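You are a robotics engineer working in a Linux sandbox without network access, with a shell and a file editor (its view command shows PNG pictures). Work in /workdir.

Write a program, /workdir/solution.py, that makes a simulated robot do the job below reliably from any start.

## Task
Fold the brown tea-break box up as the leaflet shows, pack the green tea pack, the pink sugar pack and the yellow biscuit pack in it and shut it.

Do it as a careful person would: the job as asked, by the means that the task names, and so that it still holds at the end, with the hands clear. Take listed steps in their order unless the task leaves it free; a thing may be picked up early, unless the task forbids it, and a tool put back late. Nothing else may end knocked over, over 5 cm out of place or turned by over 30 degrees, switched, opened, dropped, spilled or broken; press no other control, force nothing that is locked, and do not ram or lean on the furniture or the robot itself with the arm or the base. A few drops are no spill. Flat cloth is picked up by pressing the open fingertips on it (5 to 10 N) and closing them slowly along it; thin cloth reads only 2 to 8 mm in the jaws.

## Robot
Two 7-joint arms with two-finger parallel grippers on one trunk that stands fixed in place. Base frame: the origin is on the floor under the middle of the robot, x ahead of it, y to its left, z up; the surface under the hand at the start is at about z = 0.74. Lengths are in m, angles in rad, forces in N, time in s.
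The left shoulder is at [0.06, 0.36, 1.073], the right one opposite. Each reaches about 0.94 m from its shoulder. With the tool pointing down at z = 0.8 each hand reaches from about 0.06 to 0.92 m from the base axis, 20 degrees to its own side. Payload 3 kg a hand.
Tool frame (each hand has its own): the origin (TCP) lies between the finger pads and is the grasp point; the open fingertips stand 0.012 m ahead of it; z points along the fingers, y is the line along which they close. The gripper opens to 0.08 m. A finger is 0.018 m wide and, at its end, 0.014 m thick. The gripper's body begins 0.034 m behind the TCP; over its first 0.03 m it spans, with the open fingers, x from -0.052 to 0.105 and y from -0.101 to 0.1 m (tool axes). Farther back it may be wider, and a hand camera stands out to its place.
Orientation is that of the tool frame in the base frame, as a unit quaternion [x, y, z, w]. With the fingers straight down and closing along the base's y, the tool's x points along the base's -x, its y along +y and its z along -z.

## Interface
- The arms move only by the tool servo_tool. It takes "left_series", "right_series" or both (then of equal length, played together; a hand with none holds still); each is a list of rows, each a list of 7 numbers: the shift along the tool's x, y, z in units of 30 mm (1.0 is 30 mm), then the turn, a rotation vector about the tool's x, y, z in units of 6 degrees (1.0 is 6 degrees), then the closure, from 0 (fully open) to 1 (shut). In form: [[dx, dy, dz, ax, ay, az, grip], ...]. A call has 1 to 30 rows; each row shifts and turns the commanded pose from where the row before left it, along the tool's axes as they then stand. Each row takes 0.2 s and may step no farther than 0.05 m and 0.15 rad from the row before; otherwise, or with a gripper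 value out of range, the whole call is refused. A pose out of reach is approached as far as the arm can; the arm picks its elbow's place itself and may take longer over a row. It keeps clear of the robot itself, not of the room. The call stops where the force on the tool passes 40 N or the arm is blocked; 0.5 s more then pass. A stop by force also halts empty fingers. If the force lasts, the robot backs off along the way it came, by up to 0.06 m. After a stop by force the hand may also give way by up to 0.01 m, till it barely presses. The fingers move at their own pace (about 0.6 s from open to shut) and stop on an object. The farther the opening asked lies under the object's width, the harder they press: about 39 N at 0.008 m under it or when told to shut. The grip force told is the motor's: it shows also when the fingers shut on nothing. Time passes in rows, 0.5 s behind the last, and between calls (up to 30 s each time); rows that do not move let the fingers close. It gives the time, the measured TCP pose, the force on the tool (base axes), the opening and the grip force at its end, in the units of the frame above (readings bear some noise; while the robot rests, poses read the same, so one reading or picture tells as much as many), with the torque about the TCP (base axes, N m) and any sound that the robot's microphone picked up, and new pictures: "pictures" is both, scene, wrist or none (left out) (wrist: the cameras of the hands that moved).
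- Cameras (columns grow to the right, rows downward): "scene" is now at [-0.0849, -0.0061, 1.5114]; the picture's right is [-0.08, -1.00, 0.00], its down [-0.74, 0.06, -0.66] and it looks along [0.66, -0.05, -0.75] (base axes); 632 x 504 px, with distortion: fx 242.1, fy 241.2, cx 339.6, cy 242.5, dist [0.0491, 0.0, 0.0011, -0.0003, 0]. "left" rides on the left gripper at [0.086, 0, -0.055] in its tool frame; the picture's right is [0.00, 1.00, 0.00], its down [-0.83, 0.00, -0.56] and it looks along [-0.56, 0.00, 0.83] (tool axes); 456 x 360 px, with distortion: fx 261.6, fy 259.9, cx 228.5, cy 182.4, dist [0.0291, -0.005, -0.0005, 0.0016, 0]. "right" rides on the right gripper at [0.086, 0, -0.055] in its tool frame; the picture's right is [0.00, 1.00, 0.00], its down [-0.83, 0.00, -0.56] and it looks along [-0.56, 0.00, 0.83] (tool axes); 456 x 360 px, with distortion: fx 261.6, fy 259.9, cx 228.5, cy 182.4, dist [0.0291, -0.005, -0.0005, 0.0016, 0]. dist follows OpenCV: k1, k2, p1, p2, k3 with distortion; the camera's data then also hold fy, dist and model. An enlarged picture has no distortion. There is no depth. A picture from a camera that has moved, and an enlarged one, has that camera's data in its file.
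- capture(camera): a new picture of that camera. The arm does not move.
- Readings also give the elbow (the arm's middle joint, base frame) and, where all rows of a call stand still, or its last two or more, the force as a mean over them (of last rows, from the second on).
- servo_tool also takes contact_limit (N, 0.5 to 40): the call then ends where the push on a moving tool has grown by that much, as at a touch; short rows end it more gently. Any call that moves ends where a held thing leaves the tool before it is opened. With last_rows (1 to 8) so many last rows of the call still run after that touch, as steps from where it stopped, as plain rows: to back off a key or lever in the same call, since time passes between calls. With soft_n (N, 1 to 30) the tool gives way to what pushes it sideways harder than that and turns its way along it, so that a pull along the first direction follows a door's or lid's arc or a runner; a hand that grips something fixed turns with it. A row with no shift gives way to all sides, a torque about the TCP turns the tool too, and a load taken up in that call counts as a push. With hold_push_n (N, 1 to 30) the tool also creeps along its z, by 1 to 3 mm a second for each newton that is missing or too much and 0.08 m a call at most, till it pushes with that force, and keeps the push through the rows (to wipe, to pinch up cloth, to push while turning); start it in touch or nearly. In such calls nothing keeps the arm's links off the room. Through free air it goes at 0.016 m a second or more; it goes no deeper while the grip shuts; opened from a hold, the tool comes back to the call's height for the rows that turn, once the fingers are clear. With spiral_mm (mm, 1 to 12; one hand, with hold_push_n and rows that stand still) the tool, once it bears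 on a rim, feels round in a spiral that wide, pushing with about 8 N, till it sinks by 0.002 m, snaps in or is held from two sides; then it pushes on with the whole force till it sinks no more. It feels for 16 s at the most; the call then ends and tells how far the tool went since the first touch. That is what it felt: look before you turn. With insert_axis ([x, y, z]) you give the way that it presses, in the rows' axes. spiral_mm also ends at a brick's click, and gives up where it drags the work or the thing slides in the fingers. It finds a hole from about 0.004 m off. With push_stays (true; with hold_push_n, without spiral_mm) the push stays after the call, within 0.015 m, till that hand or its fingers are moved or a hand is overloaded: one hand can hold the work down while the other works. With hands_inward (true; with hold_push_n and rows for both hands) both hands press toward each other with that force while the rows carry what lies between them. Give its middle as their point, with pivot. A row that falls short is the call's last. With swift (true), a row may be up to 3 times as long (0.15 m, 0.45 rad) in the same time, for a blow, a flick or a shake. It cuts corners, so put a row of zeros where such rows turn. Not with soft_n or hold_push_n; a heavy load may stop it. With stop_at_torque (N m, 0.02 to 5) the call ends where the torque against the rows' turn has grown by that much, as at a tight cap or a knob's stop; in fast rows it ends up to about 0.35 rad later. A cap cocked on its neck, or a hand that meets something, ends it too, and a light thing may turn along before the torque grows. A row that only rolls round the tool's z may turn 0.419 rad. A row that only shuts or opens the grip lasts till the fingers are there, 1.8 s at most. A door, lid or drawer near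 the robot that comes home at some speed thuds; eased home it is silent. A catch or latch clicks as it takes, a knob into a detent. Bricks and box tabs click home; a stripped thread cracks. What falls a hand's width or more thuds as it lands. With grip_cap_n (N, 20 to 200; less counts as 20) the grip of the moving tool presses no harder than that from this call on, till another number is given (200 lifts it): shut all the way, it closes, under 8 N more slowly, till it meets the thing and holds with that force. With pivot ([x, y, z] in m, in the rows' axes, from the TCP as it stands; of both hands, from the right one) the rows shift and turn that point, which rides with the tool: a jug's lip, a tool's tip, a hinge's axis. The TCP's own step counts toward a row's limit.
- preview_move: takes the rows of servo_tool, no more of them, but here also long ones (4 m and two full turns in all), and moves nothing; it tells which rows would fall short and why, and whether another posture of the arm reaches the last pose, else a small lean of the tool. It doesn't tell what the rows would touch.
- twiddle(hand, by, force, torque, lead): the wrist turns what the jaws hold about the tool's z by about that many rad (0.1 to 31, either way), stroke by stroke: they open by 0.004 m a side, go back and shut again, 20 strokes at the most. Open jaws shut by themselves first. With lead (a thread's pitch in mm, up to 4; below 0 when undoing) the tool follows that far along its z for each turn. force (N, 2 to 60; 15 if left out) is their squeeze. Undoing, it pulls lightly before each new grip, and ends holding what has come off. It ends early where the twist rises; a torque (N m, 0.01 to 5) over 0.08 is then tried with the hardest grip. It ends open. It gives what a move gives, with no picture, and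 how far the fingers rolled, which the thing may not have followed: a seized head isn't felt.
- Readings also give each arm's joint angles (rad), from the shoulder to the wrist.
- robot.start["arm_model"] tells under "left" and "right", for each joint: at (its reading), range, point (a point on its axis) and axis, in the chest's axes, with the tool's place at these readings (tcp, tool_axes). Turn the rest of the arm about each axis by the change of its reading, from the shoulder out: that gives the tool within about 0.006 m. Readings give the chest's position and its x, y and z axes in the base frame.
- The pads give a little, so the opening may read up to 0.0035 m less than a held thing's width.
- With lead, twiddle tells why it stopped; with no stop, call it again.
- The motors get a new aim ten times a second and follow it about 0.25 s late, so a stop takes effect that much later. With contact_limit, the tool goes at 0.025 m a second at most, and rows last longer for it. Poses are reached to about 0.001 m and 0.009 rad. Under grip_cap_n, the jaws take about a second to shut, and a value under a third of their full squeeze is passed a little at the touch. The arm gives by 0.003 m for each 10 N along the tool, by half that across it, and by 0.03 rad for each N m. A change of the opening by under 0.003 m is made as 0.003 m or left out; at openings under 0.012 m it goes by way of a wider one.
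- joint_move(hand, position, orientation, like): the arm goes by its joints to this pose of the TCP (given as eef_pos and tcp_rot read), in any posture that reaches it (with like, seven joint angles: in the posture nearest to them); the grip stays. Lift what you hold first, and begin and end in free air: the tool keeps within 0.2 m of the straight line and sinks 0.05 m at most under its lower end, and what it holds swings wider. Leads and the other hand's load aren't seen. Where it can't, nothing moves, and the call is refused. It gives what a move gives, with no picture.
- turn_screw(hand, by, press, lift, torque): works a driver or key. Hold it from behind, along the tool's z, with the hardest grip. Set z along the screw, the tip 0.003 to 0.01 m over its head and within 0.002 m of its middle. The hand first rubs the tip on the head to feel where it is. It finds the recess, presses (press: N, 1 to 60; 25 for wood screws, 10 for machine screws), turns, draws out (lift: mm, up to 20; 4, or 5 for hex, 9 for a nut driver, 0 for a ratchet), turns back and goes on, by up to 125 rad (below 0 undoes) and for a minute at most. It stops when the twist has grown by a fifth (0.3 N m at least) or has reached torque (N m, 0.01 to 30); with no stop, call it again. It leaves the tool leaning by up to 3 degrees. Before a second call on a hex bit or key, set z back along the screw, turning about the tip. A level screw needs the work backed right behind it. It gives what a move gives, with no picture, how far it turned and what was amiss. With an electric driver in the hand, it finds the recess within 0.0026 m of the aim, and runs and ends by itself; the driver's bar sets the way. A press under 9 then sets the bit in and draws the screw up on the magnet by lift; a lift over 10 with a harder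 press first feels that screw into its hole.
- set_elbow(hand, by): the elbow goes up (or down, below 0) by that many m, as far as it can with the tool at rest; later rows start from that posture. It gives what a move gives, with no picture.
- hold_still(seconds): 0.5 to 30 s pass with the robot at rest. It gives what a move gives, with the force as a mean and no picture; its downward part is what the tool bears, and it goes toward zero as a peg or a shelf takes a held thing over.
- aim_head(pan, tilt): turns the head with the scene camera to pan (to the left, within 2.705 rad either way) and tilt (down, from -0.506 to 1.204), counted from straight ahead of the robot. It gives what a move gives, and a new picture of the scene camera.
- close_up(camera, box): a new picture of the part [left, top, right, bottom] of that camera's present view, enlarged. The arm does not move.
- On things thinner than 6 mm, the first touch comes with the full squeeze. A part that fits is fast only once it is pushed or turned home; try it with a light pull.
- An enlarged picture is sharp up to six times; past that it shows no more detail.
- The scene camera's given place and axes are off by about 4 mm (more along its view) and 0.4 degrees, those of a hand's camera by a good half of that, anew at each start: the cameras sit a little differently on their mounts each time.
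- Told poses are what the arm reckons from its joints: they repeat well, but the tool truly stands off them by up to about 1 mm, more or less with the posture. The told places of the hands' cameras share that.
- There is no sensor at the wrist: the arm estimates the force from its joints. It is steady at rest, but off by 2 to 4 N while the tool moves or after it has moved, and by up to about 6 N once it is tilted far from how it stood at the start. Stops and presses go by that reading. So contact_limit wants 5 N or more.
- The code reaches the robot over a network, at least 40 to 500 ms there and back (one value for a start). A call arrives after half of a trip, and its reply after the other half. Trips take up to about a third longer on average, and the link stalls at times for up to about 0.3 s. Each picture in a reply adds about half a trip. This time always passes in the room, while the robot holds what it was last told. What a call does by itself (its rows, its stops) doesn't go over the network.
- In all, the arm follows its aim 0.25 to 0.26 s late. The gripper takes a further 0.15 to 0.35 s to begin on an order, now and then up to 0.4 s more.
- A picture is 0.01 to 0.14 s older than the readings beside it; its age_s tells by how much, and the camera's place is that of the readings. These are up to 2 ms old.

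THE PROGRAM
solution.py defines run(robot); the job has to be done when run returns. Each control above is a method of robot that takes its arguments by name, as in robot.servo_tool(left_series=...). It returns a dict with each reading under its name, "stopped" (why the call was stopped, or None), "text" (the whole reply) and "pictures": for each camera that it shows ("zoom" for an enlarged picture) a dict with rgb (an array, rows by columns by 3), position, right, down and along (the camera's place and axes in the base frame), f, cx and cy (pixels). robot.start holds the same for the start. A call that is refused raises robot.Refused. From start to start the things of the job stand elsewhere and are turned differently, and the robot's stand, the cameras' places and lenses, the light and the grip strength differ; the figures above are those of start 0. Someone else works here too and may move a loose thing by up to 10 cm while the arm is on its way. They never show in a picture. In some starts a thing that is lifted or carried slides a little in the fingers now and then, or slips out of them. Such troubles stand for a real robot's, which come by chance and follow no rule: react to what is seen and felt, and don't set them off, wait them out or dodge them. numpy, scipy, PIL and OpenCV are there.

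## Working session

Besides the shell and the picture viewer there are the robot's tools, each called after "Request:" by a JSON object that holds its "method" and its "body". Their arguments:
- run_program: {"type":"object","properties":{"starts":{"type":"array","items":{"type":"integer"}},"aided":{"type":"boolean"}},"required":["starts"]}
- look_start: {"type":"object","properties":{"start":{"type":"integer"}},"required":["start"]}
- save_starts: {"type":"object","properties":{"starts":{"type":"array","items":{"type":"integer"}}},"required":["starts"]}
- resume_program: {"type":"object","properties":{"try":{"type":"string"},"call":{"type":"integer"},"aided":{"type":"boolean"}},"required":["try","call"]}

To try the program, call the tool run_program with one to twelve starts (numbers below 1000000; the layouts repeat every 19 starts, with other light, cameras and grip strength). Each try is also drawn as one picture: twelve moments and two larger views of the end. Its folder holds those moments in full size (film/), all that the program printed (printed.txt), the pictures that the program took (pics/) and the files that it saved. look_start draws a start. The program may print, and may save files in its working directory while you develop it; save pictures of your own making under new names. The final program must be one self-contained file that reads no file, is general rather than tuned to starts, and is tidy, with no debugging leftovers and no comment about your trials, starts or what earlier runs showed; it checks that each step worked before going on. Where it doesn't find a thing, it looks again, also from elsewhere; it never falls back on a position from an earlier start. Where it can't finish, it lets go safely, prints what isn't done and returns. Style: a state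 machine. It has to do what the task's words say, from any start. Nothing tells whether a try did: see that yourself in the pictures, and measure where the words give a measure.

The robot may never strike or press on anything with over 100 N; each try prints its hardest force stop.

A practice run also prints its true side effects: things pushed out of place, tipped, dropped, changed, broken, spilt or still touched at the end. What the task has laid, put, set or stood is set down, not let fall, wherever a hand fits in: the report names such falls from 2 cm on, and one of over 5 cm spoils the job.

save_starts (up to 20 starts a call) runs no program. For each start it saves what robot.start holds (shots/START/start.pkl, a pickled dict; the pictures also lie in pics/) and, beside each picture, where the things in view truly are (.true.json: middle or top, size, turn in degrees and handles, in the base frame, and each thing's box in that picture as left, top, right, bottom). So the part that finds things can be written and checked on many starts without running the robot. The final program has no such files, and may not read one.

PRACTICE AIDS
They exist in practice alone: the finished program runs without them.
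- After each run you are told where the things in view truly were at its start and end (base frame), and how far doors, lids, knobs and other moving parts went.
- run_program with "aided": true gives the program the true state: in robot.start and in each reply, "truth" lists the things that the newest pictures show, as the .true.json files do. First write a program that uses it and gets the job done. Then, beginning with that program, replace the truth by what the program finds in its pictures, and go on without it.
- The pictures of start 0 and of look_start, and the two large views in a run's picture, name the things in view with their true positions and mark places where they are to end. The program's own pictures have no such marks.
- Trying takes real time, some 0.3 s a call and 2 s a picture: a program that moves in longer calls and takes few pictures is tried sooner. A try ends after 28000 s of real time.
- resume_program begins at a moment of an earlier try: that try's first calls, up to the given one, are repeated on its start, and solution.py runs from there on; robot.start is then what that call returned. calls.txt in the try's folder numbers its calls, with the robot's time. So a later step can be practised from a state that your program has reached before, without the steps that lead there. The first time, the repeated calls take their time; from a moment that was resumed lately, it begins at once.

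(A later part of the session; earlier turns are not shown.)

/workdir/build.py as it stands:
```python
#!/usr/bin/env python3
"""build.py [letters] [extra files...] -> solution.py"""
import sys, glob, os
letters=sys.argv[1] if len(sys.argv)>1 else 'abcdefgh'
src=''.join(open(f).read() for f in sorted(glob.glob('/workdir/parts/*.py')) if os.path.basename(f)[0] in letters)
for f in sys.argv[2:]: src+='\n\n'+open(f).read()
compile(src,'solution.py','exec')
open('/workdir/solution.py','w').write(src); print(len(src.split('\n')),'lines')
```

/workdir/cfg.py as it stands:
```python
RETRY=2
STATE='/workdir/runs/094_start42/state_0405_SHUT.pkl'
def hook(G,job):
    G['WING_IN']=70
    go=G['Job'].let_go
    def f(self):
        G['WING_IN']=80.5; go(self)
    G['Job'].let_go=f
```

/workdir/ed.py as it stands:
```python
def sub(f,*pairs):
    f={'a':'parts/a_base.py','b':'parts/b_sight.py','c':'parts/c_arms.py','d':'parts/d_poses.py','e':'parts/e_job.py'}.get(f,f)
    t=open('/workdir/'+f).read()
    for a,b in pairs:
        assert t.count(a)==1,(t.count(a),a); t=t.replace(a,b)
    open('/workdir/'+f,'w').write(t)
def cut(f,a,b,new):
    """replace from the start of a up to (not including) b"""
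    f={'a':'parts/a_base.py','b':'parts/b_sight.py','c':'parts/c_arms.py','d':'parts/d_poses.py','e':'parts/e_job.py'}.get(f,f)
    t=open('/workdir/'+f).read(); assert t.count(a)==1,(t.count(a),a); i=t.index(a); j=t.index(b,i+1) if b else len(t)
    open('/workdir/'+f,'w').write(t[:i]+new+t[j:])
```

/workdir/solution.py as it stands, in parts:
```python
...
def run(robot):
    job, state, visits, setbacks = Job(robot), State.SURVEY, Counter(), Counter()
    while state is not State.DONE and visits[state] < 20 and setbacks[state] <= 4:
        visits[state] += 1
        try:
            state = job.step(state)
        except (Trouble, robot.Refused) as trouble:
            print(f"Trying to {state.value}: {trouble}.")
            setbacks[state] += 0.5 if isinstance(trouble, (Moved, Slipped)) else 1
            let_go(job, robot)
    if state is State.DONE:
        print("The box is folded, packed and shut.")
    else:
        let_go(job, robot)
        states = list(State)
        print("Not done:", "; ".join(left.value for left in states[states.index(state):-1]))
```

```bash
cd /workdir; sed -n 1,99p parts/d_poses.py; sed -n 186,260p parts/d_poses.py; sed -n 174,220p parts/c_arms.py; sed -n 262,300p parts/b_sight.py
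```

```text
# ------------------------------------------------------------------------------------ poses at the box

OPEN = 80.0
# Reaching out from these postures, the left elbow swings clear of the right arm, which keeps off the wall.
PARKED_JOINTS = {-1: (-0.45, -0.36, 0.36, 2.69, 0.18, 0.8, -0.23), 1: (-0.2, -0.34, 0.11, 2.69, 0.05, 0.79, -0.14)}
BASE_DEPTH, FRONT_REACH = 118.0, 180.4  # from the back crease to the front crease and to the front edge

# A grip on the front wall: the hand, the place along X, the camera's side, the lean toward it.
Grip = namedtuple("Grip", "side x camera lean reach", defaults=(46.5,))
# Two fingertips on the back wall: the place along X, the camera's side along Y, the lean toward Y.
Pin = namedtuple("Pin", "x camera lean")


def parked(side, z):
    return Pose(vec(450, -side * 400, z + 240), DOWN, OPEN)


def aside(box, side, y=-59):
    """Beside the box, with the camera outward."""
    return box.pose((side * 215, y, 115), leaning(side * EX, 15), side * EX, OPEN)


def abreast(box, side):
    """Beside the box, with the camera toward the front."""
    return box.pose((side * 230, -40, 115), -EZ, -EY, OPEN)


def peering(box, side):
    """Beside the box, with the camera looking low across its top."""
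    return box.pose((side * 215, -20, 135), leaning(side * EX, 35), side * EX, OPEN)


def on_back_wall(box, pin, z):
    return box.pose((pin.x, 97, z), leaning(EY, pin.lean), pin.camera * EY, OPEN, (9 * pin.camera, 0, 12))


def on_flap(box, side, z):
    return box.pose((side * 205, 0, z), leaning(side * EX, 15), side * EX, OPEN, (9, 0, 12))


def on_rim(box, side, z, x=56, y=-60):
    return box.pose((side * x, y, z), leaning(-EY, 10), -EY, 60)


def at_front_edge(box, grip, angle, bite, lean, depth=0, corner=0, rock=0, gap=OPEN):
    """The front pad against the blank's front edge, with the base raised about the back crease.

    corner: the side of the pad that leads, +1 at the camera.  rock: the lean away from the camera.
    """
    reach, camera = FRONT_REACH - bite, grip.camera * EX
    tilt = turn(EZ, 4 * corner * grip.camera) @ turn(EY, -rock * grip.camera)
    return box.pose(vec(grip.x, 59 - reach * cos(angle), reach * sin(angle)) + 9 * corner * camera,
                    tilt @ leaning(-EY, lean), tilt @ camera, gap, (9 * corner, grip.camera * gap / 2, 12 - depth))


# The pad catches the card's end with one corner and lifts it by friction.  It rocks about that corner
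# till the other is well under the card, and takes the edge on its face there.
# For each step: the base's angle, the hand's lean, the pad's depth, its leading corner and its rock.
EDGE_WALK = [(2, 2.6, 0, 1, 0), (7.5, 2.6, 0, 1, 0), (7.5, 2.6, 0.3, 0.5, 13), (7.5, 2.6, 1, 0.4, 26),
             (7.5, 2.6, 2.8, 0, 26), (7.5, 2.6, 7, -1, 26), (7.5, 2.6, 7, -1, 0), (13, 9, 7, 0, 0)]


def on_front_wall(box, grip, angle, gap=0, base=0, hand=None):
    """The jaws round the front wall at an angle; base: how far the base is raised."""
    fold, tilt = turn(-EX, angle - 90), turn(-EX, (hand or angle) - 90)
    crease = vec(grip.x, 59 - BASE_DEPTH * cos(base), CARD / 2 + BASE_DEPTH * sin(base))
    camera = grip.camera * EX
    return box.pose(crease + fold @ EZ * grip.reach, tilt @ leaning(camera, grip.lean), tilt @ camera,
                    gap, (0, 0, 0))


def behind_lid(box, side, angle, bite, under=0):
    """The shut fingers against the far edge of a wing, with the lid raised about the back crease."""
    normal, edge = unit([side * 0.34, 0.94, 0]), unit([side * 0.94, -0.34, 0])
    x, reach = np.interp(angle, [40, 70], [106, 120]), np.interp(angle, [40, 50, 90], [164, 162.5, 145])
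    point = vec(side * x, 59 + reach * cos(angle) + 1.5 * sin(angle), max(1 + reach * sin(angle) - under, 2))
    return box.pose(point - bite * normal, leaning(edge, 22), edge, 0, (9, side * 14, 12))


def on_back(box, side, angle, reach, x=80):
    """The shut fingers on the outside of the back wall or lid, folded far over the base.

    The hand tilts with the lid, which keeps the gripper's body above the tuck flap.
    """
    point = (side * x, 59 + reach * cos(angle) + 1.5 * sin(angle), 1.5 + reach * sin(angle) - 1.5 * cos(angle))
    return box.pose(point, turn(EX, angle - 163) @ leaning(side * EX, 16), side * EX, 0, (9, side * 14, 12))


def behind_ear(box, side, y, z=30, x=128):
    return box.pose((side * x, y, z), leaning(side * EX, 30), side * EX, 0, (0, side * 14, 12))


def inner_finger(box, side, point, gap, across, lean=0, swing=0):
    """The jaws across the side wall; the point lies on the inner fingertip, across from its pad."""
    front = turn(EZ, side * swing) @ -EY
    return box.pose(point, leaning(front, lean), front, gap, (0, side * (gap / 2 + across), 12))

    return places


def lifting_options(box):
    """Ways to pin the blank with one hand and lift its front edge with the other, likeliest first."""
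    options = []
    for side, x, camera, (pin_camera, lean) in product(HAND, (-45, 45), (-1, 1), ((-1, 32), (1, 16), (1, 4))):
        grip, pin = Grip(side, x, camera, 0), Pin(-20 * np.sign(x), pin_camera, lean)
        lifter, holder = at_front_edge(box, grip, 20, 0, 20).backed(200), on_back_wall(box, pin, 0).backed(200)
        rolls = vec(swing_and_roll(side, lifter.rot)[3], swing_and_roll(-side, holder.rot)[3])
        apart = side * (holder.pos[1] - lifter.pos[1])
        cramped = sum(max(390 - np.linalg.norm(pose.pos[:2] - SHOULDER[hand]), 0)
                      for hand, pose in ((side, lifter), (-side, holder)))
        if np.all(abs(rolls - 60) < 135):
            options.append((apart + 3 * lean - 2 * cramped - 0.4 * abs(rolls - 60).sum(), grip, pin))
    return [option[1:] for option in sorted(options, reverse=True)]


def lifting_stages(box, grip, pin):
    """The poses that decide whether the arms can raise the front wall this way."""
    side, holding = grip.side, on_back_wall(box, pin, 0)
    return [{side: at_front_edge(box, grip, 0, -6, 3).raised(70), -side: holding.raised(70)},
            {side: at_front_edge(box, grip, 0, -6, 3), -side: holding},
            {side: at_front_edge(box, grip, 7.5, 2, 2.6, rock=26)},
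            {side: at_front_edge(box, grip, 12, 2, 8)},
            {side: at_front_edge(box, grip, 28, 2, 22, 7)},
            {side: at_front_edge(box, grip, 39, 3, 22, 25)},
            {side: at_front_edge(box, grip, 39, 6, 22, 25, gap=0)},
            {-side: holding.raised(70)},
            {-side: parked(-side, box.origin[2])},
            {side: on_front_wall(box, grip, 72, base=30)},
            {side: on_front_wall(box, grip, 88, base=15)},
            {side: on_front_wall(box, grip, 90)},
            {side: on_front_wall(box, grip, 123)},
            {side: on_front_wall(box, grip, 73)}]


def dragging_options(places):
    """Grips for sliding the box along places, each with the number of places that it reaches."""
    options = []
    for side, camera in product(HAND, (-1, 1)):
        grip = Grip(side, side * 45, camera, 0)
        pose = on_front_wall(places[0], grip, 90)
        rolls = swing_and_roll(side, pose.rot)[3] + side * (vec(*(p.yaw for p in places)) - places[0].yaw)
        count = np.argmax(np.append(abs(rolls - 60) > 128, True))
        for part_way in {count, count // 2} - {0, 1}:
            options.append(((part_way, -side * pose.pos[1] - abs(rolls[0] - 60)), grip, part_way))
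    return [option[1:] for option in sorted(options, reverse=True)]


def pack_points(name, place, fingers=0):
    """Points that cover a pack on the table and, if wanted, a strip for the fingers at each side."""
    length, width, _ = PACKS[name]
    points = [(x, y, 0) for x in np.linspace(-length, length, 9) / 2 for y in np.linspace(-width, width, 5) / 2]
    return place.world(points + [(x, y * (width / 2 + fingers), 0) for x in (-20, 0, 20) for y in (-1, 1)])


def parking_spot(name, place, passage, others, surround):
    """The nearest place on the same side of the table where a pack is out of the way, or None."""
    side, spots = 1 if place.origin[1] < 0 else -1, []
    for x, y, yaw in product(range(360, 800, 10), range(190, 460, 10), (0, 90, place.yaw)):
        spot = Place(x, -side * y, yaw, place.origin[2])
        spots.append((np.linalg.norm(spot.origin - place.origin) + abs(wrap(yaw - place.yaw, 0, 180)) / 2, spot))
    for _, spot in sorted(spots, key=lambda entry: entry[0]):
        points = pack_points(name, spot)
        way = np.linspace(place.origin, spot.origin - side * 55 * EY, 30)
        if (passage.clearance(points) > 16 and others.clearance(pack_points(name, spot, 32)) > 30
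                and surround.clearance(np.vstack([points, way])) > 12):
            return spot
    return None
    def can_follow(self, stages):
        """Whether the arms reach a list of {side: pose} in turn and keep clear of each other."""
        rows, poses = {side: [] for side in stages[0]}, dict(self.aim)
        for stage in stages:
            halves = 2 if any(abs(swing_and_roll(side, pose.rot) - swing_and_roll(side, poses[side].rot))[3] > 120
                              for side, pose in stage.items()) else 1
            for side in rows:
                goal = stage.get(side, poses[side])
                rows[side] += [between(side, poses[side], goal, (i + 1) / halves) for i in range(halves)]
                poses[side] = goal
        return "fall short" not in self.call("preview_move", **self.series(rows))["text"]


class Eyes:
    """The three cameras, with what is known of how they sit on their mounts."""

    def __init__(self, arms):
        self.arms = arms
        self.mounts = {camera: np.zeros(6) for camera in ("scene", *HAND.values())}
        self.wide = self.view("scene", arms.reading["pictures"]["scene"])

    def view(self, camera, picture):
        balls = np.vstack([self.arms.balls(side) for side in HAND if HAND[side] != camera])
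        return View(camera, picture, self.mounts, balls)

    def close_up(self, points):
        """An enlarged view, by the scene camera, of the part of the room that holds the points."""
        pixels = self.wide.project(np.array(points))[0]
        size = vec(self.wide.width, self.wide.height) - 1
        half = size * min((np.ptp(pixels, axis=0) / size).max(), 1) / 2
        middle = np.clip((pixels.min(axis=0) + pixels.max(axis=0)) / 2, half, size - half)
        box = [int(v) for v in (*(middle - half), *(middle + half))]
        return self.view("scene", self.arms.call("close_up", camera="scene", box=box)["pictures"]["zoom"])

    def around(self, centre, radius):
        return self.close_up([centre + radius * vec(cos(a), sin(a), 0) for a in range(0, 360, 45)])

    def whole_table(self):
        return self.close_up([(x, y, TABLE_HEIGHT) for x in (230, 950) for y in (-600, 480)])

    def from_hand(self, side):
        camera = HAND[side]
        return self.view(camera, self.arms.call("capture", camera=camera)["pictures"][camera])
def pack_in_box(view, name, box):
    """Whether a pack lies in the box."""
    xs, ys = (np.arange(middle - 130, middle + 130.0) for middle in box.origin[:2])
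    mask = np.uint8(view.from_above(view.colours[name], xs, ys, box.origin[2] + CARD + PACKS[name][2]) > 0.5)
    rows, columns = np.nonzero(cv2.morphologyEx(mask, cv2.MORPH_OPEN, np.ones((4, 4))))
    x, y, _ = box.local(np.column_stack([xs[rows], ys[columns], 0 * rows])).T
    return np.sum((abs(x) < 100) & (abs(y - 20) < 80)) > 400


class Room:
    """A map of the table that tells how far each spot is from the nearest taken one."""
    CELL = 2.0
    XS, YS = np.arange(150, 1000, CELL), np.arange(-700, 700, CELL)

    def __init__(self, outlines=(), taken=None):
        self.taken = np.zeros((len(self.XS), len(self.YS)), np.uint8) if taken is None else np.uint8(taken)
        for points in outlines:
            cv2.fillConvexPoly(self.taken, cv2.convexHull(self.cells(points)[:, ::-1].copy()), 1)
        self.distance = cv2.distanceTransform(1 - self.taken, cv2.DIST_L2, 3).clip(0, 1000) * self.CELL

    def cells(self, points):
        cells = (points[:, :2] - (self.XS[0], self.YS[0])) / self.CELL + 0.5
        return np.int32(np.clip(cells, 0, vec(*self.taken.shape) - 1))

    def clearance(self, points):
        return self.distance[tuple(self.cells(points).T)].min()


def surroundings(view, z, known):
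    """The table's edges and what stands on it: all sharp detail apart from the known outlines."""
    eye = view.eye()
    covered = Room([eye + (points - eye) * (z - eye[2]) / (points - eye)[:, 2:] for points in known])
    light = view.from_above(view.light, Room.XS, Room.YS, z)
    detail = np.abs(cv2.GaussianBlur(light, (0, 0), 0.8) - cv2.GaussianBlur(light, (0, 0), 2.5))
    sharp = (detail > max(0.022, 7 * np.nanmedian(detail))) & (covered.distance > 22)
    _, patches, sizes, _ = cv2.connectedComponentsWithStats(cv2.dilate(np.uint8(sharp), np.ones((3, 3))))
    return Room(taken=sharp & (sizes[patches, cv2.CC_STAT_AREA] > 120))
```

```bash
cd /workdir; python3 - <<'E'
from ed import *
sub('e',("except (Trouble, robot.Refused) as trouble:","except (Trouble, robot.Refused, ValueError) as trouble:"))
E
printf 'RETRY=2\nFROM=[]\n' > cfg.py; ./build.py abcde; grep -c "open(" solution.py; tail -32 solution.py; mkdir -p versions; cp solution.py versions/v1.py
```

```text
1801 lines
0
        self.park()
        if not self.inspect_lid():
            raise Trouble("the lid does not stay shut")
        return State.DONE

    def step(self, state):
        return getattr(self, state.name.lower())()


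def let_go(job, robot):
    """Free the hands; a move that is stopped on the way is taken up again."""
    for _ in range(3):
        with suppress(Trouble, robot.Refused):
            return job.let_go()


def run(robot):
    job, state, visits, setbacks = Job(robot), State.SURVEY, Counter(), Counter()
    while state is not State.DONE and visits[state] < 20 and setbacks[state] <= 4:
        visits[state] += 1
        try:
            state = job.step(state)
        except (Trouble, robot.Refused, ValueError) as trouble:
            print(f"Trying to {state.value}: {trouble}.")
            setbacks[state] += 0.5 if isinstance(trouble, (Moved, Slipped)) else 1
            let_go(job, robot)
    if state is State.DONE:
        print("The box is folded, packed and shut.")
    else:
        let_go(job, robot)
        states = list(State)
        print("Not done:", "; ".join(left.value for left in states[states.index(state):-1]))
```

Request:
{"method": "run_program", "body": {"starts": [114,115,116,117,118,119,120,121,122,123,124,125], "aided": false}}

```text
start 114: the program ran to its end; ended at 743 s after 426 calls; force stops 0; side effects: none; picture: runs/098_start114/film.png
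truly, at the start (base frame, m): brown tea-break box middle [0.573, 0.054, 0.741], turned -91.0 degrees; green tea pack middle [0.779, 0.272, 0.749], turned 152.0 degrees; brown tea-break box inside top [0.577, 0.054, 0.743], turned -91.0 degrees; pink sugar pack middle [0.674, -0.353, 0.748], turned 28.0 degrees; yellow biscuit pack middle [0.517, -0.256, 0.749], turned -128.0 degrees; brown tea-break box left front ear middle [0.486, 0.181, 0.741], turned to -0.0 degrees (shut 90.0, open 0.0); brown tea-break box left outer wall middle [0.575, 0.189, 0.741], turned to -0.0 degrees (shut 90.0, open 0.0); brown tea-break box left wall top middle [0.576, 0.224, 0.741], turned to 0.0 degrees (shut 90.0, open 0.0); brown tea-break box front wall middle [0.483, 0.055, 0.741], turned to 0.0 degrees (shut 90.0, open 0.0); brown tea-break box left inner wall middle [0.576, 0.258, 0.741], turned to 0.0 degrees (shut 90.0, open 0.0); brown tea-break box right inner wall middle [0.57, -0.15, 0.741], turned to 0.0 degrees (shut 90.0, open 0.0); brown tea-break box left back ear middle [0.664, 0.179, 0.741], turned to 0.0 degrees (shut 90.0, open 0.0); brown tea-break box right wall top middle [0.57, -0.116, 0.741], turned to 0.0 degrees (shut 90.0, open 0.0); brown tea-break box back wall middle [0.664, 0.052, 0.741], turned to -0.0 degrees (shut 90.0, open 0.0); brown tea-break box right outer wall middle [0.571, -0.081, 0.741], turned to -0.0 degrees (shut 90.0, open 0.0); brown tea-break box right front ear middle [0.482, -0.071, 0.741], turned to -0.0 degrees (shut 90.0, open 0.0)
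truly, at the end (base frame, m): brown tea-break box middle [0.525, 0.001, 0.741], turned -90.0 degrees; thumb nut middle [0.675, 0.52, 0.747], turned -90.0 degrees; brown tea-break box left wall top middle [0.525, 0.101, 0.805], turned to 85.2 degrees (shut 90.0, open 0.0); brown tea-break box right wall top middle [0.525, -0.099, 0.805], turned to 82.2 degrees (shut 90.0, open 0.0); brown tea-break box left outer wall middle [0.525, 0.105, 0.773], turned to 89.6 degrees (shut 90.0, open 0.0); brown tea-break box right outer wall middle [0.525, -0.102, 0.773], turned to 89.6 degrees (shut 90.0, open 0.0); brown tea-break box left inner wall middle [0.525, 0.098, 0.774], turned to 94.2 degrees (shut 90.0, open 0.0); brown tea-break box left lid wing middle [0.526, 0.094, 0.779], turned to 89.1 degrees (shut 90.0, open 0.0); brown tea-break box right inner wall middle [0.525, -0.095, 0.774], turned to 97.1 degrees (shut 90.0, open 0.0); brown tea-break box right lid wing middle [0.525, -0.091, 0.779], turned to 89.1 degrees (shut 90.0, open 0.0); thumb nut middle [0.675, 0.6, 0.747], turned -90.0 degrees; brown tea-break box lid middle [0.525, 0.001, 0.802], turned to 91.2 degrees (shut 90.0, open 0.0); brown tea-break box front wall middle [0.465, 0.001, 0.773], turned to 89.2 degrees (shut 90.0, open 0.0); brown tea-break box tuck flap middle [0.468, 0.001, 0.772], turned to 88.4 degrees (shut 90.0, open 0.0)
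truly, parts that move: brown tea-break box left front ear turns from 90 (shut) to 0 (open) degrees: -0 at the start, -0 to 151.4 on the way, 89.5 at the end; brown tea-break box left outer wall turns from 90 (shut) to 0 (open) degrees: -0 at the start, -1.6 to 90.4 on the way, 89.6 at the end; brown tea-break box left wall top turns from 90 (shut) to 0 (open) degrees: 0 at the start, -0.6 to 97.9 on the way, 85.2 at the end; brown tea-break box front wall turns from 90 (shut) to 0 (open) degrees: 0 at the start, 0 to 120 on the way, 89.2 at the end; brown tea-break box left inner wall turns from 90 (shut) to 0 (open) degrees: 0 at the start, 0 to 110.5 on the way, 94.2 at the end; brown tea-break box right inner wall turns from 90 (shut) to 0 (open) degrees: 0 at the start, 0 to 109.6 on the way, 97.1 at the end; brown tea-break box left back ear turns from 90 (shut) to 0 (open) degrees: 0 at the start, -73.6 to 149.6 on the way, 89.5 at the end; brown tea-break box right wall top turns from 90 (shut) to 0 (open) degrees: 0 at the start, 0 to 98.1 on the way, 82.2 at the end
The box is folded, packed and shut.

start 115: the program ran to its end; ended at 749 s after 428 calls; force stops 0; side effects: none; picture: runs/098_start115/film.png
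truly, at the start (base frame, m): brown tea-break box middle [0.456, 0.022, 0.741], turned -88.0 degrees; green tea pack middle [0.764, 0.262, 0.749], turned 165.0 degrees; brown tea-break box inside top [0.46, 0.022, 0.743], turned -88.0 degrees; pink sugar pack middle [0.527, -0.311, 0.748], turned -104.0 degrees; yellow biscuit pack middle [0.62, -0.225, 0.749], turned 92.0 degrees; brown tea-break box right inner wall middle [0.462, -0.182, 0.741], turned to 0.0 degrees (shut 90.0, open 0.0); brown tea-break box right wall top middle [0.461, -0.148, 0.741], turned to 0.0 degrees (shut 90.0, open 0.0); brown tea-break box right outer wall middle [0.46, -0.113, 0.741], turned to -0.0 degrees (shut 90.0, open 0.0); brown tea-break box left back ear middle [0.541, 0.15, 0.741], turned to 0.0 degrees (shut 90.0, open 0.0); brown tea-break box left outer wall middle [0.452, 0.157, 0.741], turned to -0.0 degrees (shut 90.0, open 0.0); brown tea-break box right back ear middle [0.549, -0.102, 0.741], turned to 0.0 degrees (shut 90.0, open 0.0); brown tea-break box left wall top middle [0.451, 0.191, 0.741], turned to 0.0 degrees (shut 90.0, open 0.0); brown tea-break box back wall middle [0.547, 0.024, 0.741], turned to -0.0 degrees (shut 90.0, open 0.0); brown tea-break box right front ear middle [0.371, -0.107, 0.741], turned to -0.0 degrees (shut 90.0, open 0.0); brown tea-break box left lid wing middle [0.633, 0.142, 0.741], turned to 0.0 degrees (shut 90.0, open 0.0); brown tea-break box left inner wall middle [0.45, 0.226, 0.741], turned to 0.0 degrees (shut 90.0, open 0.0)
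truly, at the end (base frame, m): brown tea-break box middle [0.525, 0.001, 0.741], turned -90.0 degrees; thumb nut middle [0.575, 0.52, 0.747], turned -90.0 degrees; cup sign middle [0.666, 0.515, 0.795], turned -90.0 degrees; thumb nut middle [0.575, 0.6, 0.747], turned -90.0 degrees; brown tea-break box left wall top middle [0.526, 0.101, 0.805], turned to 86.5 degrees (shut 90.0, open 0.0); brown tea-break box right wall top middle [0.524, -0.099, 0.805], turned to 81.4 degrees (shut 90.0, open 0.0); brown tea-break box left outer wall middle [0.526, 0.105, 0.773], turned to 89.6 degrees (shut 90.0, open 0.0); brown tea-break box right outer wall middle [0.524, -0.102, 0.773], turned to 89.6 degrees (shut 90.0, open 0.0); brown tea-break box left inner wall middle [0.526, 0.098, 0.774], turned to 92.8 degrees (shut 90.0, open 0.0); brown tea-break box left lid wing middle [0.527, 0.093, 0.779], turned to 89.1 degrees (shut 90.0, open 0.0); brown tea-break box right inner wall middle [0.524, -0.095, 0.775], turned to 97.9 degrees (shut 90.0, open 0.0); brown tea-break box right lid wing middle [0.525, -0.091, 0.779], turned to 89.1 degrees (shut 90.0, open 0.0); strainer middle [0.665, 0.615, 0.752], turned -90.0 degrees; brown tea-break box lid middle [0.526, 0.001, 0.802], turned to 91.5 degrees (shut 90.0, open 0.0); brown tea-break box front wall middle [0.466, 0.002, 0.773], turned to 89.3 degrees (shut 90.0, open 0.0); brown tea-break box tuck flap middle [0.469, 0.002, 0.772], turned to 88.1 degrees (shut 90.0, open 0.0)
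truly, parts that move: brown tea-break box right inner wall turns from 90 (shut) to 0 (open) degrees: 0 at the start, 0 to 109.1 on the way, 97.9 at the end; brown tea-break box right wall top turns from 90 (shut) to 0 (open) degrees: 0 at the start, 0 to 98.1 on the way, 81.4 at the end; brown tea-break box right outer wall turns from 90 (shut) to 0 (open) degrees: -0 at the start, -1.6 to 90.4 on the way, 89.6 at the end; brown tea-break box left back ear turns from 90 (shut) to 0 (open) degrees: 0 at the start, -69.6 to 146.5 on the way, 89.5 at the end; brown tea-break box left outer wall turns from 90 (shut) to 0 (open) degrees: -0 at the start, -1.7 to 90.4 on the way, 89.6 at the end; brown tea-break box right back ear turns from 90 (shut) to 0 (open) degrees: 0 at the start, -69.6 to 149.2 on the way, 89.5 at the end; brown tea-break box left wall top turns from 90 (shut) to 0 (open) degrees: 0 at the start, -0.6 to 98.6 on the way, 86.5 at the end; brown tea-break box back wall turns from 90 (shut) to 0 (open) degrees: -0 at the start, -0 to 159.6 on the way, 90.8 at the end
Trying to lay the three packs in the box: the pink pack was moved.
The box is folded, packed and shut.

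start 116: the program ran to its end; ended at 804 s after 445 calls; force stops 0; side effects: none; picture: runs/098_start116/film.png
truly, at the start (base frame, m): brown tea-break box middle [0.526, -0.035, 0.741], turned 116.0 degrees; green tea pack middle [0.789, 0.237, 0.749], turned 81.0 degrees; brown tea-break box inside top [0.522, -0.037, 0.743], turned 116.0 degrees; pink sugar pack middle [0.643, -0.342, 0.748], turned 58.0 degrees; yellow biscuit pack middle [0.472, -0.311, 0.749], turned 63.0 degrees; brown tea-break box left inner wall middle [0.615, -0.219, 0.741], turned to 0.0 degrees (shut 90.0, open 0.0); brown tea-break box left wall top middle [0.6, -0.188, 0.741], turned to 0.0 degrees (shut 90.0, open 0.0); brown tea-break box left back ear middle [0.5, -0.187, 0.741], turned to 0.0 degrees (shut 90.0, open 0.0); brown tea-break box left outer wall middle [0.584, -0.156, 0.741], turned to -0.0 degrees (shut 90.0, open 0.0); brown tea-break box left lid wing middle [0.414, -0.217, 0.741], turned to 0.0 degrees (shut 90.0, open 0.0); brown tea-break box right back ear middle [0.39, 0.04, 0.741], turned to 0.0 degrees (shut 90.0, open 0.0); brown tea-break box left front ear middle [0.661, -0.11, 0.741], turned to -0.0 degrees (shut 90.0, open 0.0); brown tea-break box right outer wall middle [0.467, 0.087, 0.741], turned to -0.0 degrees (shut 90.0, open 0.0); brown tea-break box right wall top middle [0.451, 0.118, 0.741], turned to 0.0 degrees (shut 90.0, open 0.0); brown tea-break box right inner wall middle [0.437, 0.149, 0.741], turned to 0.0 degrees (shut 90.0, open 0.0); brown tea-break box right lid wing middle [0.313, -0.01, 0.741], turned to 0.0 degrees (shut 90.0, open 0.0)
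truly, at the end (base frame, m): brown tea-break box middle [0.525, -0.001, 0.741], turned -90.0 degrees; thumb nut middle [0.575, 0.42, 0.747], turned -90.0 degrees; thumb nut middle [0.575, 0.5, 0.747], turned -90.0 degrees; cup sign middle [0.666, 0.415, 0.795], turned -90.0 degrees; strainer middle [0.665, 0.515, 0.752], turned -90.0 degrees; brown tea-break box right wall top middle [0.525, -0.101, 0.805], turned to 82.2 degrees (shut 90.0, open 0.0); brown tea-break box left wall top middle [0.525, 0.1, 0.805], turned to 83.7 degrees (shut 90.0, open 0.0); brown tea-break box right outer wall middle [0.525, -0.104, 0.773], turned to 89.6 degrees (shut 90.0, open 0.0); brown tea-break box left outer wall middle [0.525, 0.103, 0.773], turned to 89.6 degrees (shut 90.0, open 0.0); drain funnel middle [0.765, 0.415, 0.778], turned -90.0 degrees; brown tea-break box right inner wall middle [0.525, -0.097, 0.774], turned to 97.1 degrees (shut 90.0, open 0.0); brown tea-break box left inner wall middle [0.525, 0.096, 0.774], turned to 95.6 degrees (shut 90.0, open 0.0); brown tea-break box right lid wing middle [0.525, -0.093, 0.779], turned to 89.1 degrees (shut 90.0, open 0.0); brown tea-break box left lid wing middle [0.526, 0.092, 0.779], turned to 89.1 degrees (shut 90.0, open 0.0); top plate middle [0.595, 0.75, 0.761], turned -90.0 degrees; brown tea-break box lid middle [0.525, -0.001, 0.802], turned to 91.3 degrees (shut 90.0, open 0.0)
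truly, parts that move: brown tea-break box left inner wall turns from 90 (shut) to 0 (open) degrees: 0 at the start, -0.2 to 107.8 on the way, 95.6 at the end; brown tea-break box left wall top turns from 90 (shut) to 0 (open) degrees: 0 at the start, -0.6 to 97.9 on the way, 83.7 at the end; brown tea-break box left back ear turns from 90 (shut) to 0 (open) degrees: 0 at the start, -68.9 to 142.6 on the way, 89.5 at the end; brown tea-break box left outer wall turns from 90 (shut) to 0 (open) degrees: -0 at the start, -0.9 to 90.4 on the way, 89.6 at the end; brown tea-break box left lid wing turns from 90 (shut) to 0 (open) degrees: 0 at the start, 0 to 142.8 on the way, 89.1 at the end; brown tea-break box right back ear turns from 90 (shut) to 0 (open) degrees: 0 at the start, -68.9 to 144.3 on the way, 89.5 at the end; brown tea-break box left front ear turns from 90 (shut) to 0 (open) degrees: -0 at the start, -0 to 152 on the way, 89.5 at the end; brown tea-break box right outer wall turns from 90 (shut) to 0 (open) degrees: -0 at the start, -1.6 to 90.4 on the way, 89.6 at the end
Trying to fold the front wall up: the front wall is not between the fingers.
The box is folded, packed and shut.

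start 117: the program ran to its end; ended at 779 s after 448 calls; force stops 0; side effects: none; picture: runs/098_start117/film.png
truly, at the start (base frame, m): brown tea-break box middle [0.419, -0.13, 0.741], turned -73.0 degrees; green tea pack middle [0.444, 0.196, 0.749], turned -1.0 degrees; brown tea-break box inside top [0.423, -0.129, 0.743], turned -73.0 degrees; pink sugar pack middle [0.538, -0.447, 0.748], turned 158.0 degrees; yellow biscuit pack middle [0.374, -0.449, 0.749], turned 27.0 degrees; brown tea-break box right front ear middle [0.369, -0.276, 0.741], turned to -0.0 degrees (shut 90.0, open 0.0); brown tea-break box right inner wall middle [0.477, -0.325, 0.741], turned to 0.0 degrees (shut 90.0, open 0.0); brown tea-break box right wall top middle [0.467, -0.293, 0.741], turned to 0.0 degrees (shut 90.0, open 0.0); brown tea-break box right outer wall middle [0.457, -0.259, 0.741], turned to -0.0 degrees (shut 90.0, open 0.0); brown tea-break box right back ear middle [0.54, -0.225, 0.741], turned to 0.0 degrees (shut 90.0, open 0.0); brown tea-break box left lid wing middle [0.559, 0.032, 0.741], turned to 0.0 degrees (shut 90.0, open 0.0); brown tea-break box front wall middle [0.332, -0.155, 0.741], turned to 0.0 degrees (shut 90.0, open 0.0); brown tea-break box lid middle [0.591, -0.079, 0.741], turned to -0.0 degrees (shut 90.0, open 0.0); brown tea-break box left back ear middle [0.468, 0.017, 0.741], turned to 0.0 degrees (shut 90.0, open 0.0); brown tea-break box back wall middle [0.506, -0.104, 0.741], turned to -0.0 degrees (shut 90.0, open 0.0); brown tea-break box tuck flap middle [0.673, -0.054, 0.741], turned to -0.0 degrees (shut 90.0, open 0.0)
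truly, at the end (base frame, m): brown tea-break box middle [0.53, 0.002, 0.741], turned -90.0 degrees; thumb nut middle [0.525, 0.42, 0.747], turned -90.0 degrees; cup sign middle [0.616, 0.415, 0.795], turned -90.0 degrees; thumb nut middle [0.525, 0.5, 0.747], turned -90.0 degrees; strainer middle [0.615, 0.515, 0.752], turned -90.0 degrees; drain funnel middle [0.715, 0.415, 0.778], turned -90.0 degrees; drain bottle middle [0.715, 0.515, 0.8], turned -90.0 degrees; brown tea-break box left wall top middle [0.529, 0.102, 0.805], turned to 82.7 degrees (shut 90.0, open 0.0); brown tea-break box right wall top middle [0.53, -0.098, 0.805], turned to 82.7 degrees (shut 90.0, open 0.0); brown tea-break box left outer wall middle [0.529, 0.106, 0.773], turned to 89.6 degrees (shut 90.0, open 0.0); brown tea-break box right outer wall middle [0.53, -0.101, 0.773], turned to 89.6 degrees (shut 90.0, open 0.0); brown tea-break box left inner wall middle [0.529, 0.098, 0.774], turned to 96.6 degrees (shut 90.0, open 0.0); brown tea-break box left lid wing middle [0.53, 0.094, 0.779], turned to 89.1 degrees (shut 90.0, open 0.0); brown tea-break box right inner wall middle [0.53, -0.094, 0.774], turned to 96.6 degrees (shut 90.0, open 0.0); brown tea-break box right lid wing middle [0.531, -0.09, 0.779], turned to 89.1 degrees (shut 90.0, open 0.0); top plate middle [0.545, 0.75, 0.761], turned -90.0 degrees
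truly, parts that move: brown tea-break box right front ear turns from 90 (shut) to 0 (open) degrees: -0 at the start, -0 to 151.8 on the way, 89.5 at the end; brown tea-break box right inner wall turns from 90 (shut) to 0 (open) degrees: 0 at the start, 0 to 101.9 on the way, 96.6 at the end; brown tea-break box right wall top turns from 90 (shut) to 0 (open) degrees: 0 at the start, 0 to 98.9 on the way, 82.7 at the end; brown tea-break box right outer wall turns from 90 (shut) to 0 (open) degrees: -0 at the start, -1.5 to 90.4 on the way, 89.6 at the end; brown tea-break box right back ear turns from 90 (shut) to 0 (open) degrees: 0 at the start, -73.6 to 148.1 on the way, 89.5 at the end; brown tea-break box left lid wing turns from 90 (shut) to 0 (open) degrees: 0 at the start, 0 to 145.3 on the way, 89.1 at the end; brown tea-break box front wall turns from 90 (shut) to 0 (open) degrees: 0 at the start, 0 to 119.8 on the way, 89.3 at the end; brown tea-break box lid turns from 90 (shut) to 0 (open) degrees: -0 at the start, -26.1 to 91.2 on the way, 91.2 at the end
Trying to lay the three packs in the box: the yellow pack is not in the fingers.
Trying to lay the three packs in the box: the yellow pack slipped out of the fingers.
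The box is folded, packed and shut.

start 118: the program ran to its end; ended at 896 s after 442 calls; force stops 0; side effects: none; picture: runs/098_start118/film.png
truly, at the start (base frame, m): brown tea-break box middle [0.442, -0.062, 0.741], turned -64.0 degrees; green tea pack middle [0.605, 0.24, 0.749], turned 82.0 degrees; brown tea-break box inside top [0.446, -0.061, 0.743], turned -64.0 degrees; pink sugar pack middle [0.526, -0.414, 0.748], turned 31.0 degrees; yellow biscuit pack middle [0.403, -0.355, 0.749], turned -42.0 degrees; brown tea-break box right inner wall middle [0.531, -0.246, 0.741], turned to 0.0 degrees (shut 90.0, open 0.0); brown tea-break box right wall top middle [0.516, -0.216, 0.741], turned to 0.0 degrees (shut 90.0, open 0.0); brown tea-break box right front ear middle [0.416, -0.215, 0.741], turned to -0.0 degrees (shut 90.0, open 0.0); brown tea-break box left back ear middle [0.468, 0.09, 0.741], turned to 0.0 degrees (shut 90.0, open 0.0); brown tea-break box right outer wall middle [0.501, -0.184, 0.741], turned to -0.0 degrees (shut 90.0, open 0.0); brown tea-break box back wall middle [0.524, -0.023, 0.741], turned to -0.0 degrees (shut 90.0, open 0.0); brown tea-break box left lid wing middle [0.554, 0.12, 0.741], turned to 0.0 degrees (shut 90.0, open 0.0); brown tea-break box left outer wall middle [0.384, 0.059, 0.741], turned to -0.0 degrees (shut 90.0, open 0.0); brown tea-break box left wall top middle [0.369, 0.091, 0.741], turned to 0.0 degrees (shut 90.0, open 0.0); brown tea-break box lid middle [0.604, 0.015, 0.741], turned to -0.0 degrees (shut 90.0, open 0.0); brown tea-break box left inner wall middle [0.354, 0.122, 0.741], turned to 0.0 degrees (shut 90.0, open 0.0)
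truly, at the end (base frame, m): brown tea-break box middle [0.522, 0.001, 0.741], turned -91.0 degrees; thumb nut middle [0.525, 0.47, 0.747], turned -90.0 degrees; cup sign middle [0.616, 0.465, 0.795], turned -90.0 degrees; thumb nut middle [0.525, 0.55, 0.747], turned -90.0 degrees; strainer middle [0.615, 0.565, 0.752], turned -90.0 degrees; drain funnel middle [0.715, 0.465, 0.778], turned -90.0 degrees; brown tea-break box left wall top middle [0.524, 0.102, 0.805], turned to 82.1 degrees (shut 90.0, open 0.0); brown tea-break box right wall top middle [0.521, -0.099, 0.805], turned to 81.0 degrees (shut 90.0, open 0.0); drain bottle middle [0.715, 0.565, 0.8], turned -90.0 degrees; brown tea-break box left outer wall middle [0.524, 0.105, 0.773], turned to 89.6 degrees (shut 90.0, open 0.0); brown tea-break box right outer wall middle [0.521, -0.102, 0.773], turned to 89.6 degrees (shut 90.0, open 0.0); brown tea-break box left inner wall middle [0.524, 0.098, 0.774], turned to 97.1 degrees (shut 90.0, open 0.0); brown tea-break box left lid wing middle [0.525, 0.094, 0.779], turned to 89.1 degrees (shut 90.0, open 0.0); brown tea-break box right inner wall middle [0.521, -0.095, 0.775], turned to 98.3 degrees (shut 90.0, open 0.0); brown tea-break box right lid wing middle [0.522, -0.091, 0.779], turned to 89.1 degrees (shut 90.0, open 0.0); brown tea-break box lid middle [0.523, 0.001, 0.802], turned to 91.5 degrees (shut 90.0, open 0.0)
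truly, parts that move: brown tea-break box right inner wall turns from 90 (shut) to 0 (open) degrees: 0 at the start, -0.1 to 106.7 on the way, 98.3 at the end; brown tea-break box right wall top turns from 90 (shut) to 0 (open) degrees: 0 at the start, 0 to 99 on the way, 81 at the end; brown tea-break box right front ear turns from 90 (shut) to 0 (open) degrees: -0 at the start, -0 to 149.7 on the way, 89.5 at the end; brown tea-break box left back ear turns from 90 (shut) to 0 (open) degrees: 0 at the start, -73.5 to 147.3 on the way, 89.5 at the end; brown tea-break box right outer wall turns from 90 (shut) to 0 (open) degrees: -0 at the start, -1.6 to 90.4 on the way, 89.6 at the end; brown tea-break box back wall turns from 90 (shut) to 0 (open) degrees: -0 at the start, -0 to 160.8 on the way, 90.8 at the end; brown tea-break box left lid wing turns from 90 (shut) to 0 (open) degrees: 0 at the start, 0 to 141.7 on the way, 89.1 at the end; brown tea-break box left outer wall turns from 90 (shut) to 0 (open) degrees: -0 at the start, -1.5 to 90.4 on the way, 89.6 at the end
The box is folded, packed and shut.

start 119: the program ran to its end; ended at 835 s after 426 calls; force stops 0; side effects: none; picture: runs/098_start119/film.png
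truly, at the start (base frame, m): brown tea-break box middle [0.421, -0.01, 0.741], turned -57.0 degrees; green tea pack middle [0.688, 0.282, 0.749], turned 126.0 degrees; brown tea-break box inside top [0.425, -0.008, 0.743], turned -57.0 degrees; pink sugar pack middle [0.599, -0.285, 0.748], turned 155.0 degrees; yellow biscuit pack middle [0.361, -0.294, 0.749], turned -59.0 degrees; brown tea-break box left lid wing middle [0.51, 0.185, 0.741], turned to 0.0 degrees (shut 90.0, open 0.0); brown tea-break box lid middle [0.572, 0.088, 0.741], turned to -0.0 degrees (shut 90.0, open 0.0); brown tea-break box left back ear middle [0.428, 0.145, 0.741], turned to 0.0 degrees (shut 90.0, open 0.0); brown tea-break box back wall middle [0.498, 0.039, 0.741], turned to -0.0 degrees (shut 90.0, open 0.0); brown tea-break box tuck flap middle [0.644, 0.134, 0.741], turned to -0.0 degrees (shut 90.0, open 0.0); brown tea-break box left outer wall middle [0.348, 0.104, 0.741], turned to -0.0 degrees (shut 90.0, open 0.0); brown tea-break box left wall top middle [0.329, 0.133, 0.741], turned to 0.0 degrees (shut 90.0, open 0.0); brown tea-break box right lid wing middle [0.635, -0.009, 0.741], turned to 0.0 degrees (shut 90.0, open 0.0); brown tea-break box left inner wall middle [0.311, 0.162, 0.741], turned to 0.0 degrees (shut 90.0, open 0.0); brown tea-break box right back ear middle [0.565, -0.067, 0.741], turned to 0.0 degrees (shut 90.0, open 0.0); brown tea-break box right inner wall middle [0.532, -0.181, 0.741], turned to 0.0 degrees (shut 90.0, open 0.0)
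truly, at the end (base frame, m): brown tea-break box middle [0.523, 0.001, 0.741], turned -90.0 degrees; thumb nut middle [0.525, 0.47, 0.747], turned -90.0 degrees; cup sign middle [0.616, 0.465, 0.795], turned -90.0 degrees; thumb nut middle [0.525, 0.55, 0.747], turned -90.0 degrees; strainer middle [0.615, 0.565, 0.752], turned -90.0 degrees; drain funnel middle [0.715, 0.465, 0.778], turned -90.0 degrees; brown tea-break box left wall top middle [0.524, 0.101, 0.805], turned to 81.6 degrees (shut 90.0, open 0.0); brown tea-break box right wall top middle [0.523, -0.1, 0.805], turned to 81.2 degrees (shut 90.0, open 0.0); drain bottle middle [0.715, 0.565, 0.8], turned -90.0 degrees; brown tea-break box left front ear middle [0.49, 0.101, 0.772], turned to 89.5 degrees (shut 90.0, open 0.0); brown tea-break box right front ear middle [0.49, -0.1, 0.772], turned to 89.5 degrees (shut 90.0, open 0.0); brown tea-break box left outer wall middle [0.524, 0.104, 0.773], turned to 89.6 degrees (shut 90.0, open 0.0); brown tea-break box right outer wall middle [0.523, -0.103, 0.773], turned to 89.6 degrees (shut 90.0, open 0.0); brown tea-break box left inner wall middle [0.524, 0.097, 0.774], turned to 97.7 degrees (shut 90.0, open 0.0); brown tea-break box right inner wall middle [0.523, -0.096, 0.775], turned to 98.1 degrees (shut 90.0, open 0.0); brown tea-break box left lid wing middle [0.524, 0.093, 0.779], turned to 89.1 degrees (shut 90.0, open 0.0)
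truly, parts that move: brown tea-break box left lid wing turns from 90 (shut) to 0 (open) degrees: 0 at the start, 0 to 142.7 on the way, 89.1 at the end; brown tea-break box lid turns from 90 (shut) to 0 (open) degrees: -0 at the start, -26.1 to 91.5 on the way, 91.5 at the end; brown tea-break box left back ear turns from 90 (shut) to 0 (open) degrees: 0 at the start, -68.9 to 146.4 on the way, 89.5 at the end; brown tea-break box back wall turns from 90 (shut) to 0 (open) degrees: -0 at the start, -0 to 159.3 on the way, 90.8 at the end; brown tea-break box tuck flap turns from 90 (shut) to 0 (open) degrees: -0 at the start, -0.7 to 114.7 on the way, 88.1 at the end; brown tea-break box left outer wall turns from 90 (shut) to 0 (open) degrees: -0 at the start, -1.2 to 90.3 on the way, 89.6 at the end; brown tea-break box left wall top turns from 90 (shut) to 0 (open) degrees: 0 at the start, -0.7 to 97.9 on the way, 81.6 at the end; brown tea-break box right lid wing turns from 90 (shut) to 0 (open) degrees: 0 at the start, 0 to 142.5 on the way, 89.1 at the end
Trying to shut the lid: the lid does not stay shut.
The box is folded, packed and shut.

start 120: the program ran to its end; ended at 789 s after 410 calls; force stops 0; side effects: none; picture: runs/098_start120/film.png
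truly, at the start (base frame, m): brown tea-break box middle [0.394, -0.004, 0.741], turned -85.0 degrees; green tea pack middle [0.71, 0.245, 0.749], turned -83.0 degrees; brown tea-break box inside top [0.398, -0.004, 0.743], turned -85.0 degrees; pink sugar pack middle [0.711, -0.276, 0.748], turned 158.0 degrees; yellow biscuit pack middle [0.508, -0.4, 0.749], turned 91.0 degrees; brown tea-break box right inner wall middle [0.412, -0.208, 0.741], turned to 0.0 degrees (shut 90.0, open 0.0); brown tea-break box right wall top middle [0.409, -0.174, 0.741], turned to 0.0 degrees (shut 90.0, open 0.0); brown tea-break box right outer wall middle [0.405, -0.139, 0.741], turned to -0.0 degrees (shut 90.0, open 0.0); brown tea-break box right back ear middle [0.494, -0.122, 0.741], turned to 0.0 degrees (shut 90.0, open 0.0); brown tea-break box left lid wing middle [0.563, 0.126, 0.741], turned to 0.0 degrees (shut 90.0, open 0.0); brown tea-break box right front ear middle [0.316, -0.138, 0.741], turned to -0.0 degrees (shut 90.0, open 0.0); box leaflet middle [0.866, 0.053, 0.873], turned -93.0 degrees; brown tea-break box tuck flap middle [0.657, 0.019, 0.741], turned to -0.0 degrees (shut 90.0, open 0.0); brown tea-break box right lid wing middle [0.583, -0.103, 0.741], turned to 0.0 degrees (shut 90.0, open 0.0); brown tea-break box left back ear middle [0.471, 0.129, 0.741], turned to 0.0 degrees (shut 90.0, open 0.0); brown tea-break box lid middle [0.572, 0.011, 0.741], turned to -0.0 degrees (shut 90.0, open 0.0)
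truly, at the end (base frame, m): brown tea-break box middle [0.527, 0.0, 0.741], turned -90.0 degrees; thumb nut middle [0.525, 0.52, 0.747], turned -90.0 degrees; cup sign middle [0.616, 0.515, 0.795], turned -90.0 degrees; thumb nut middle [0.525, 0.6, 0.747], turned -90.0 degrees; brown tea-break box left wall top middle [0.527, 0.1, 0.805], turned to 83.9 degrees (shut 90.0, open 0.0); brown tea-break box right wall top middle [0.527, -0.1, 0.805], turned to 84.6 degrees (shut 90.0, open 0.0); strainer middle [0.615, 0.615, 0.752], turned -90.0 degrees; brown tea-break box left front ear middle [0.494, 0.1, 0.772], turned to 89.5 degrees (shut 90.0, open 0.0); brown tea-break box right outer wall middle [0.527, -0.103, 0.773], turned to 89.6 degrees (shut 90.0, open 0.0); brown tea-break box left outer wall middle [0.527, 0.104, 0.773], turned to 89.6 degrees (shut 90.0, open 0.0); brown tea-break box left inner wall middle [0.527, 0.097, 0.774], turned to 95.5 degrees (shut 90.0, open 0.0); brown tea-break box right inner wall middle [0.527, -0.096, 0.774], turned to 94.7 degrees (shut 90.0, open 0.0); brown tea-break box left lid wing middle [0.528, 0.093, 0.779], turned to 89.1 degrees (shut 90.0, open 0.0); brown tea-break box right lid wing middle [0.527, -0.092, 0.779], turned to 89.1 degrees (shut 90.0, open 0.0); drain bottle middle [0.715, 0.615, 0.8], turned -90.0 degrees; brown tea-break box lid middle [0.527, 0.0, 0.802], turned to 91.1 degrees (shut 90.0, open 0.0)
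truly, parts that move: brown tea-break box right inner wall turns from 90 (shut) to 0 (open) degrees: 0 at the start, 0 to 101.2 on the way, 94.7 at the end; brown tea-break box right wall top turns from 90 (shut) to 0 (open) degrees: 0 at the start, 0 to 98.1 on the way, 84.6 at the end; brown tea-break box right outer wall turns from 90 (shut) to 0 (open) degrees: -0 at the start, -1.2 to 90.4 on the way, 89.6 at the end; brown tea-break box right back ear turns from 90 (shut) to 0 (open) degrees: 0 at the start, -68.6 to 145.9 on the way, 89.5 at the end; brown tea-break box left lid wing turns from 90 (shut) to 0 (open) degrees: 0 at the start, 0 to 143.8 on the way, 89.1 at the end; brown tea-break box right front ear turns from 90 (shut) to 0 (open) degrees: -0 at the start, -0 to 152.1 on the way, 89.5 at the end; brown tea-break box tuck flap turns from 90 (shut) to 0 (open) degrees: -0 at the start, -1.3 to 118.8 on the way, 88.5 at the end; brown tea-break box right lid wing turns from 90 (shut) to 0 (open) degrees: 0 at the start, 0 to 143.4 on the way, 89.1 at the end
The box is folded, packed and shut.

start 121: the program ran to its end; ended at 796 s after 439 calls; force stops 0; side effects: none; picture: runs/098_start121/film.png
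truly, at the start (base frame, m): brown tea-break box middle [0.403, -0.091, 0.741], turned -91.0 degrees; green tea pack middle [0.505, 0.258, 0.749], turned 9.0 degrees; brown tea-break box inside top [0.407, -0.091, 0.743], turned -91.0 degrees; pink sugar pack middle [0.535, -0.33, 0.748], turned -87.0 degrees; yellow biscuit pack middle [0.377, -0.51, 0.749], turned -22.0 degrees; brown tea-break box left back ear middle [0.494, 0.034, 0.741], turned to 0.0 degrees (shut 90.0, open 0.0); brown tea-break box left wall top middle [0.405, 0.079, 0.741], turned to 0.0 degrees (shut 90.0, open 0.0); brown tea-break box left outer wall middle [0.405, 0.044, 0.741], turned to -0.0 degrees (shut 90.0, open 0.0); brown tea-break box right inner wall middle [0.401, -0.295, 0.741], turned to 0.0 degrees (shut 90.0, open 0.0); brown tea-break box left inner wall middle [0.406, 0.113, 0.741], turned to 0.0 degrees (shut 90.0, open 0.0); brown tea-break box left lid wing middle [0.585, 0.022, 0.741], turned to 0.0 degrees (shut 90.0, open 0.0); brown tea-break box right wall top middle [0.401, -0.261, 0.741], turned to 0.0 degrees (shut 90.0, open 0.0); brown tea-break box back wall middle [0.494, -0.092, 0.741], turned to -0.0 degrees (shut 90.0, open 0.0); brown tea-break box left front ear middle [0.316, 0.036, 0.741], turned to -0.0 degrees (shut 90.0, open 0.0); brown tea-break box right outer wall middle [0.401, -0.226, 0.741], turned to -0.0 degrees (shut 90.0, open 0.0); brown tea-break box lid middle [0.583, -0.094, 0.741], turned to -0.0 degrees (shut 90.0, open 0.0)
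truly, at the end (base frame, m): brown tea-break box middle [0.507, 0.0, 0.741], turned -91.0 degrees; cup sign middle [0.566, 0.415, 0.795], turned -90.0 degrees; thumb nut middle [0.475, 0.42, 0.747], turned -90.0 degrees; thumb nut middle [0.475, 0.5, 0.747], turned -90.0 degrees; strainer middle [0.565, 0.515, 0.752], turned -90.0 degrees; drain funnel middle [0.665, 0.415, 0.778], turned -90.0 degrees; drain bottle middle [0.665, 0.515, 0.8], turned -90.0 degrees; brown tea-break box left wall top middle [0.509, 0.1, 0.805], turned to 84.3 degrees (shut 90.0, open 0.0); brown tea-break box right wall top middle [0.505, -0.1, 0.805], turned to 81.4 degrees (shut 90.0, open 0.0); brown tea-break box left outer wall middle [0.509, 0.104, 0.773], turned to 89.6 degrees (shut 90.0, open 0.0); brown tea-break box right outer wall middle [0.505, -0.103, 0.773], turned to 89.6 degrees (shut 90.0, open 0.0); brown tea-break box right inner wall middle [0.505, -0.096, 0.775], turned to 97.9 degrees (shut 90.0, open 0.0); brown tea-break box left inner wall middle [0.509, 0.096, 0.774], turned to 95.0 degrees (shut 90.0, open 0.0); brown tea-break box left lid wing middle [0.51, 0.092, 0.779], turned to 89.1 degrees (shut 90.0, open 0.0); brown tea-break box right lid wing middle [0.506, -0.092, 0.779], turned to 89.1 degrees (shut 90.0, open 0.0); top plate middle [0.495, 0.75, 0.761], turned -90.0 degrees
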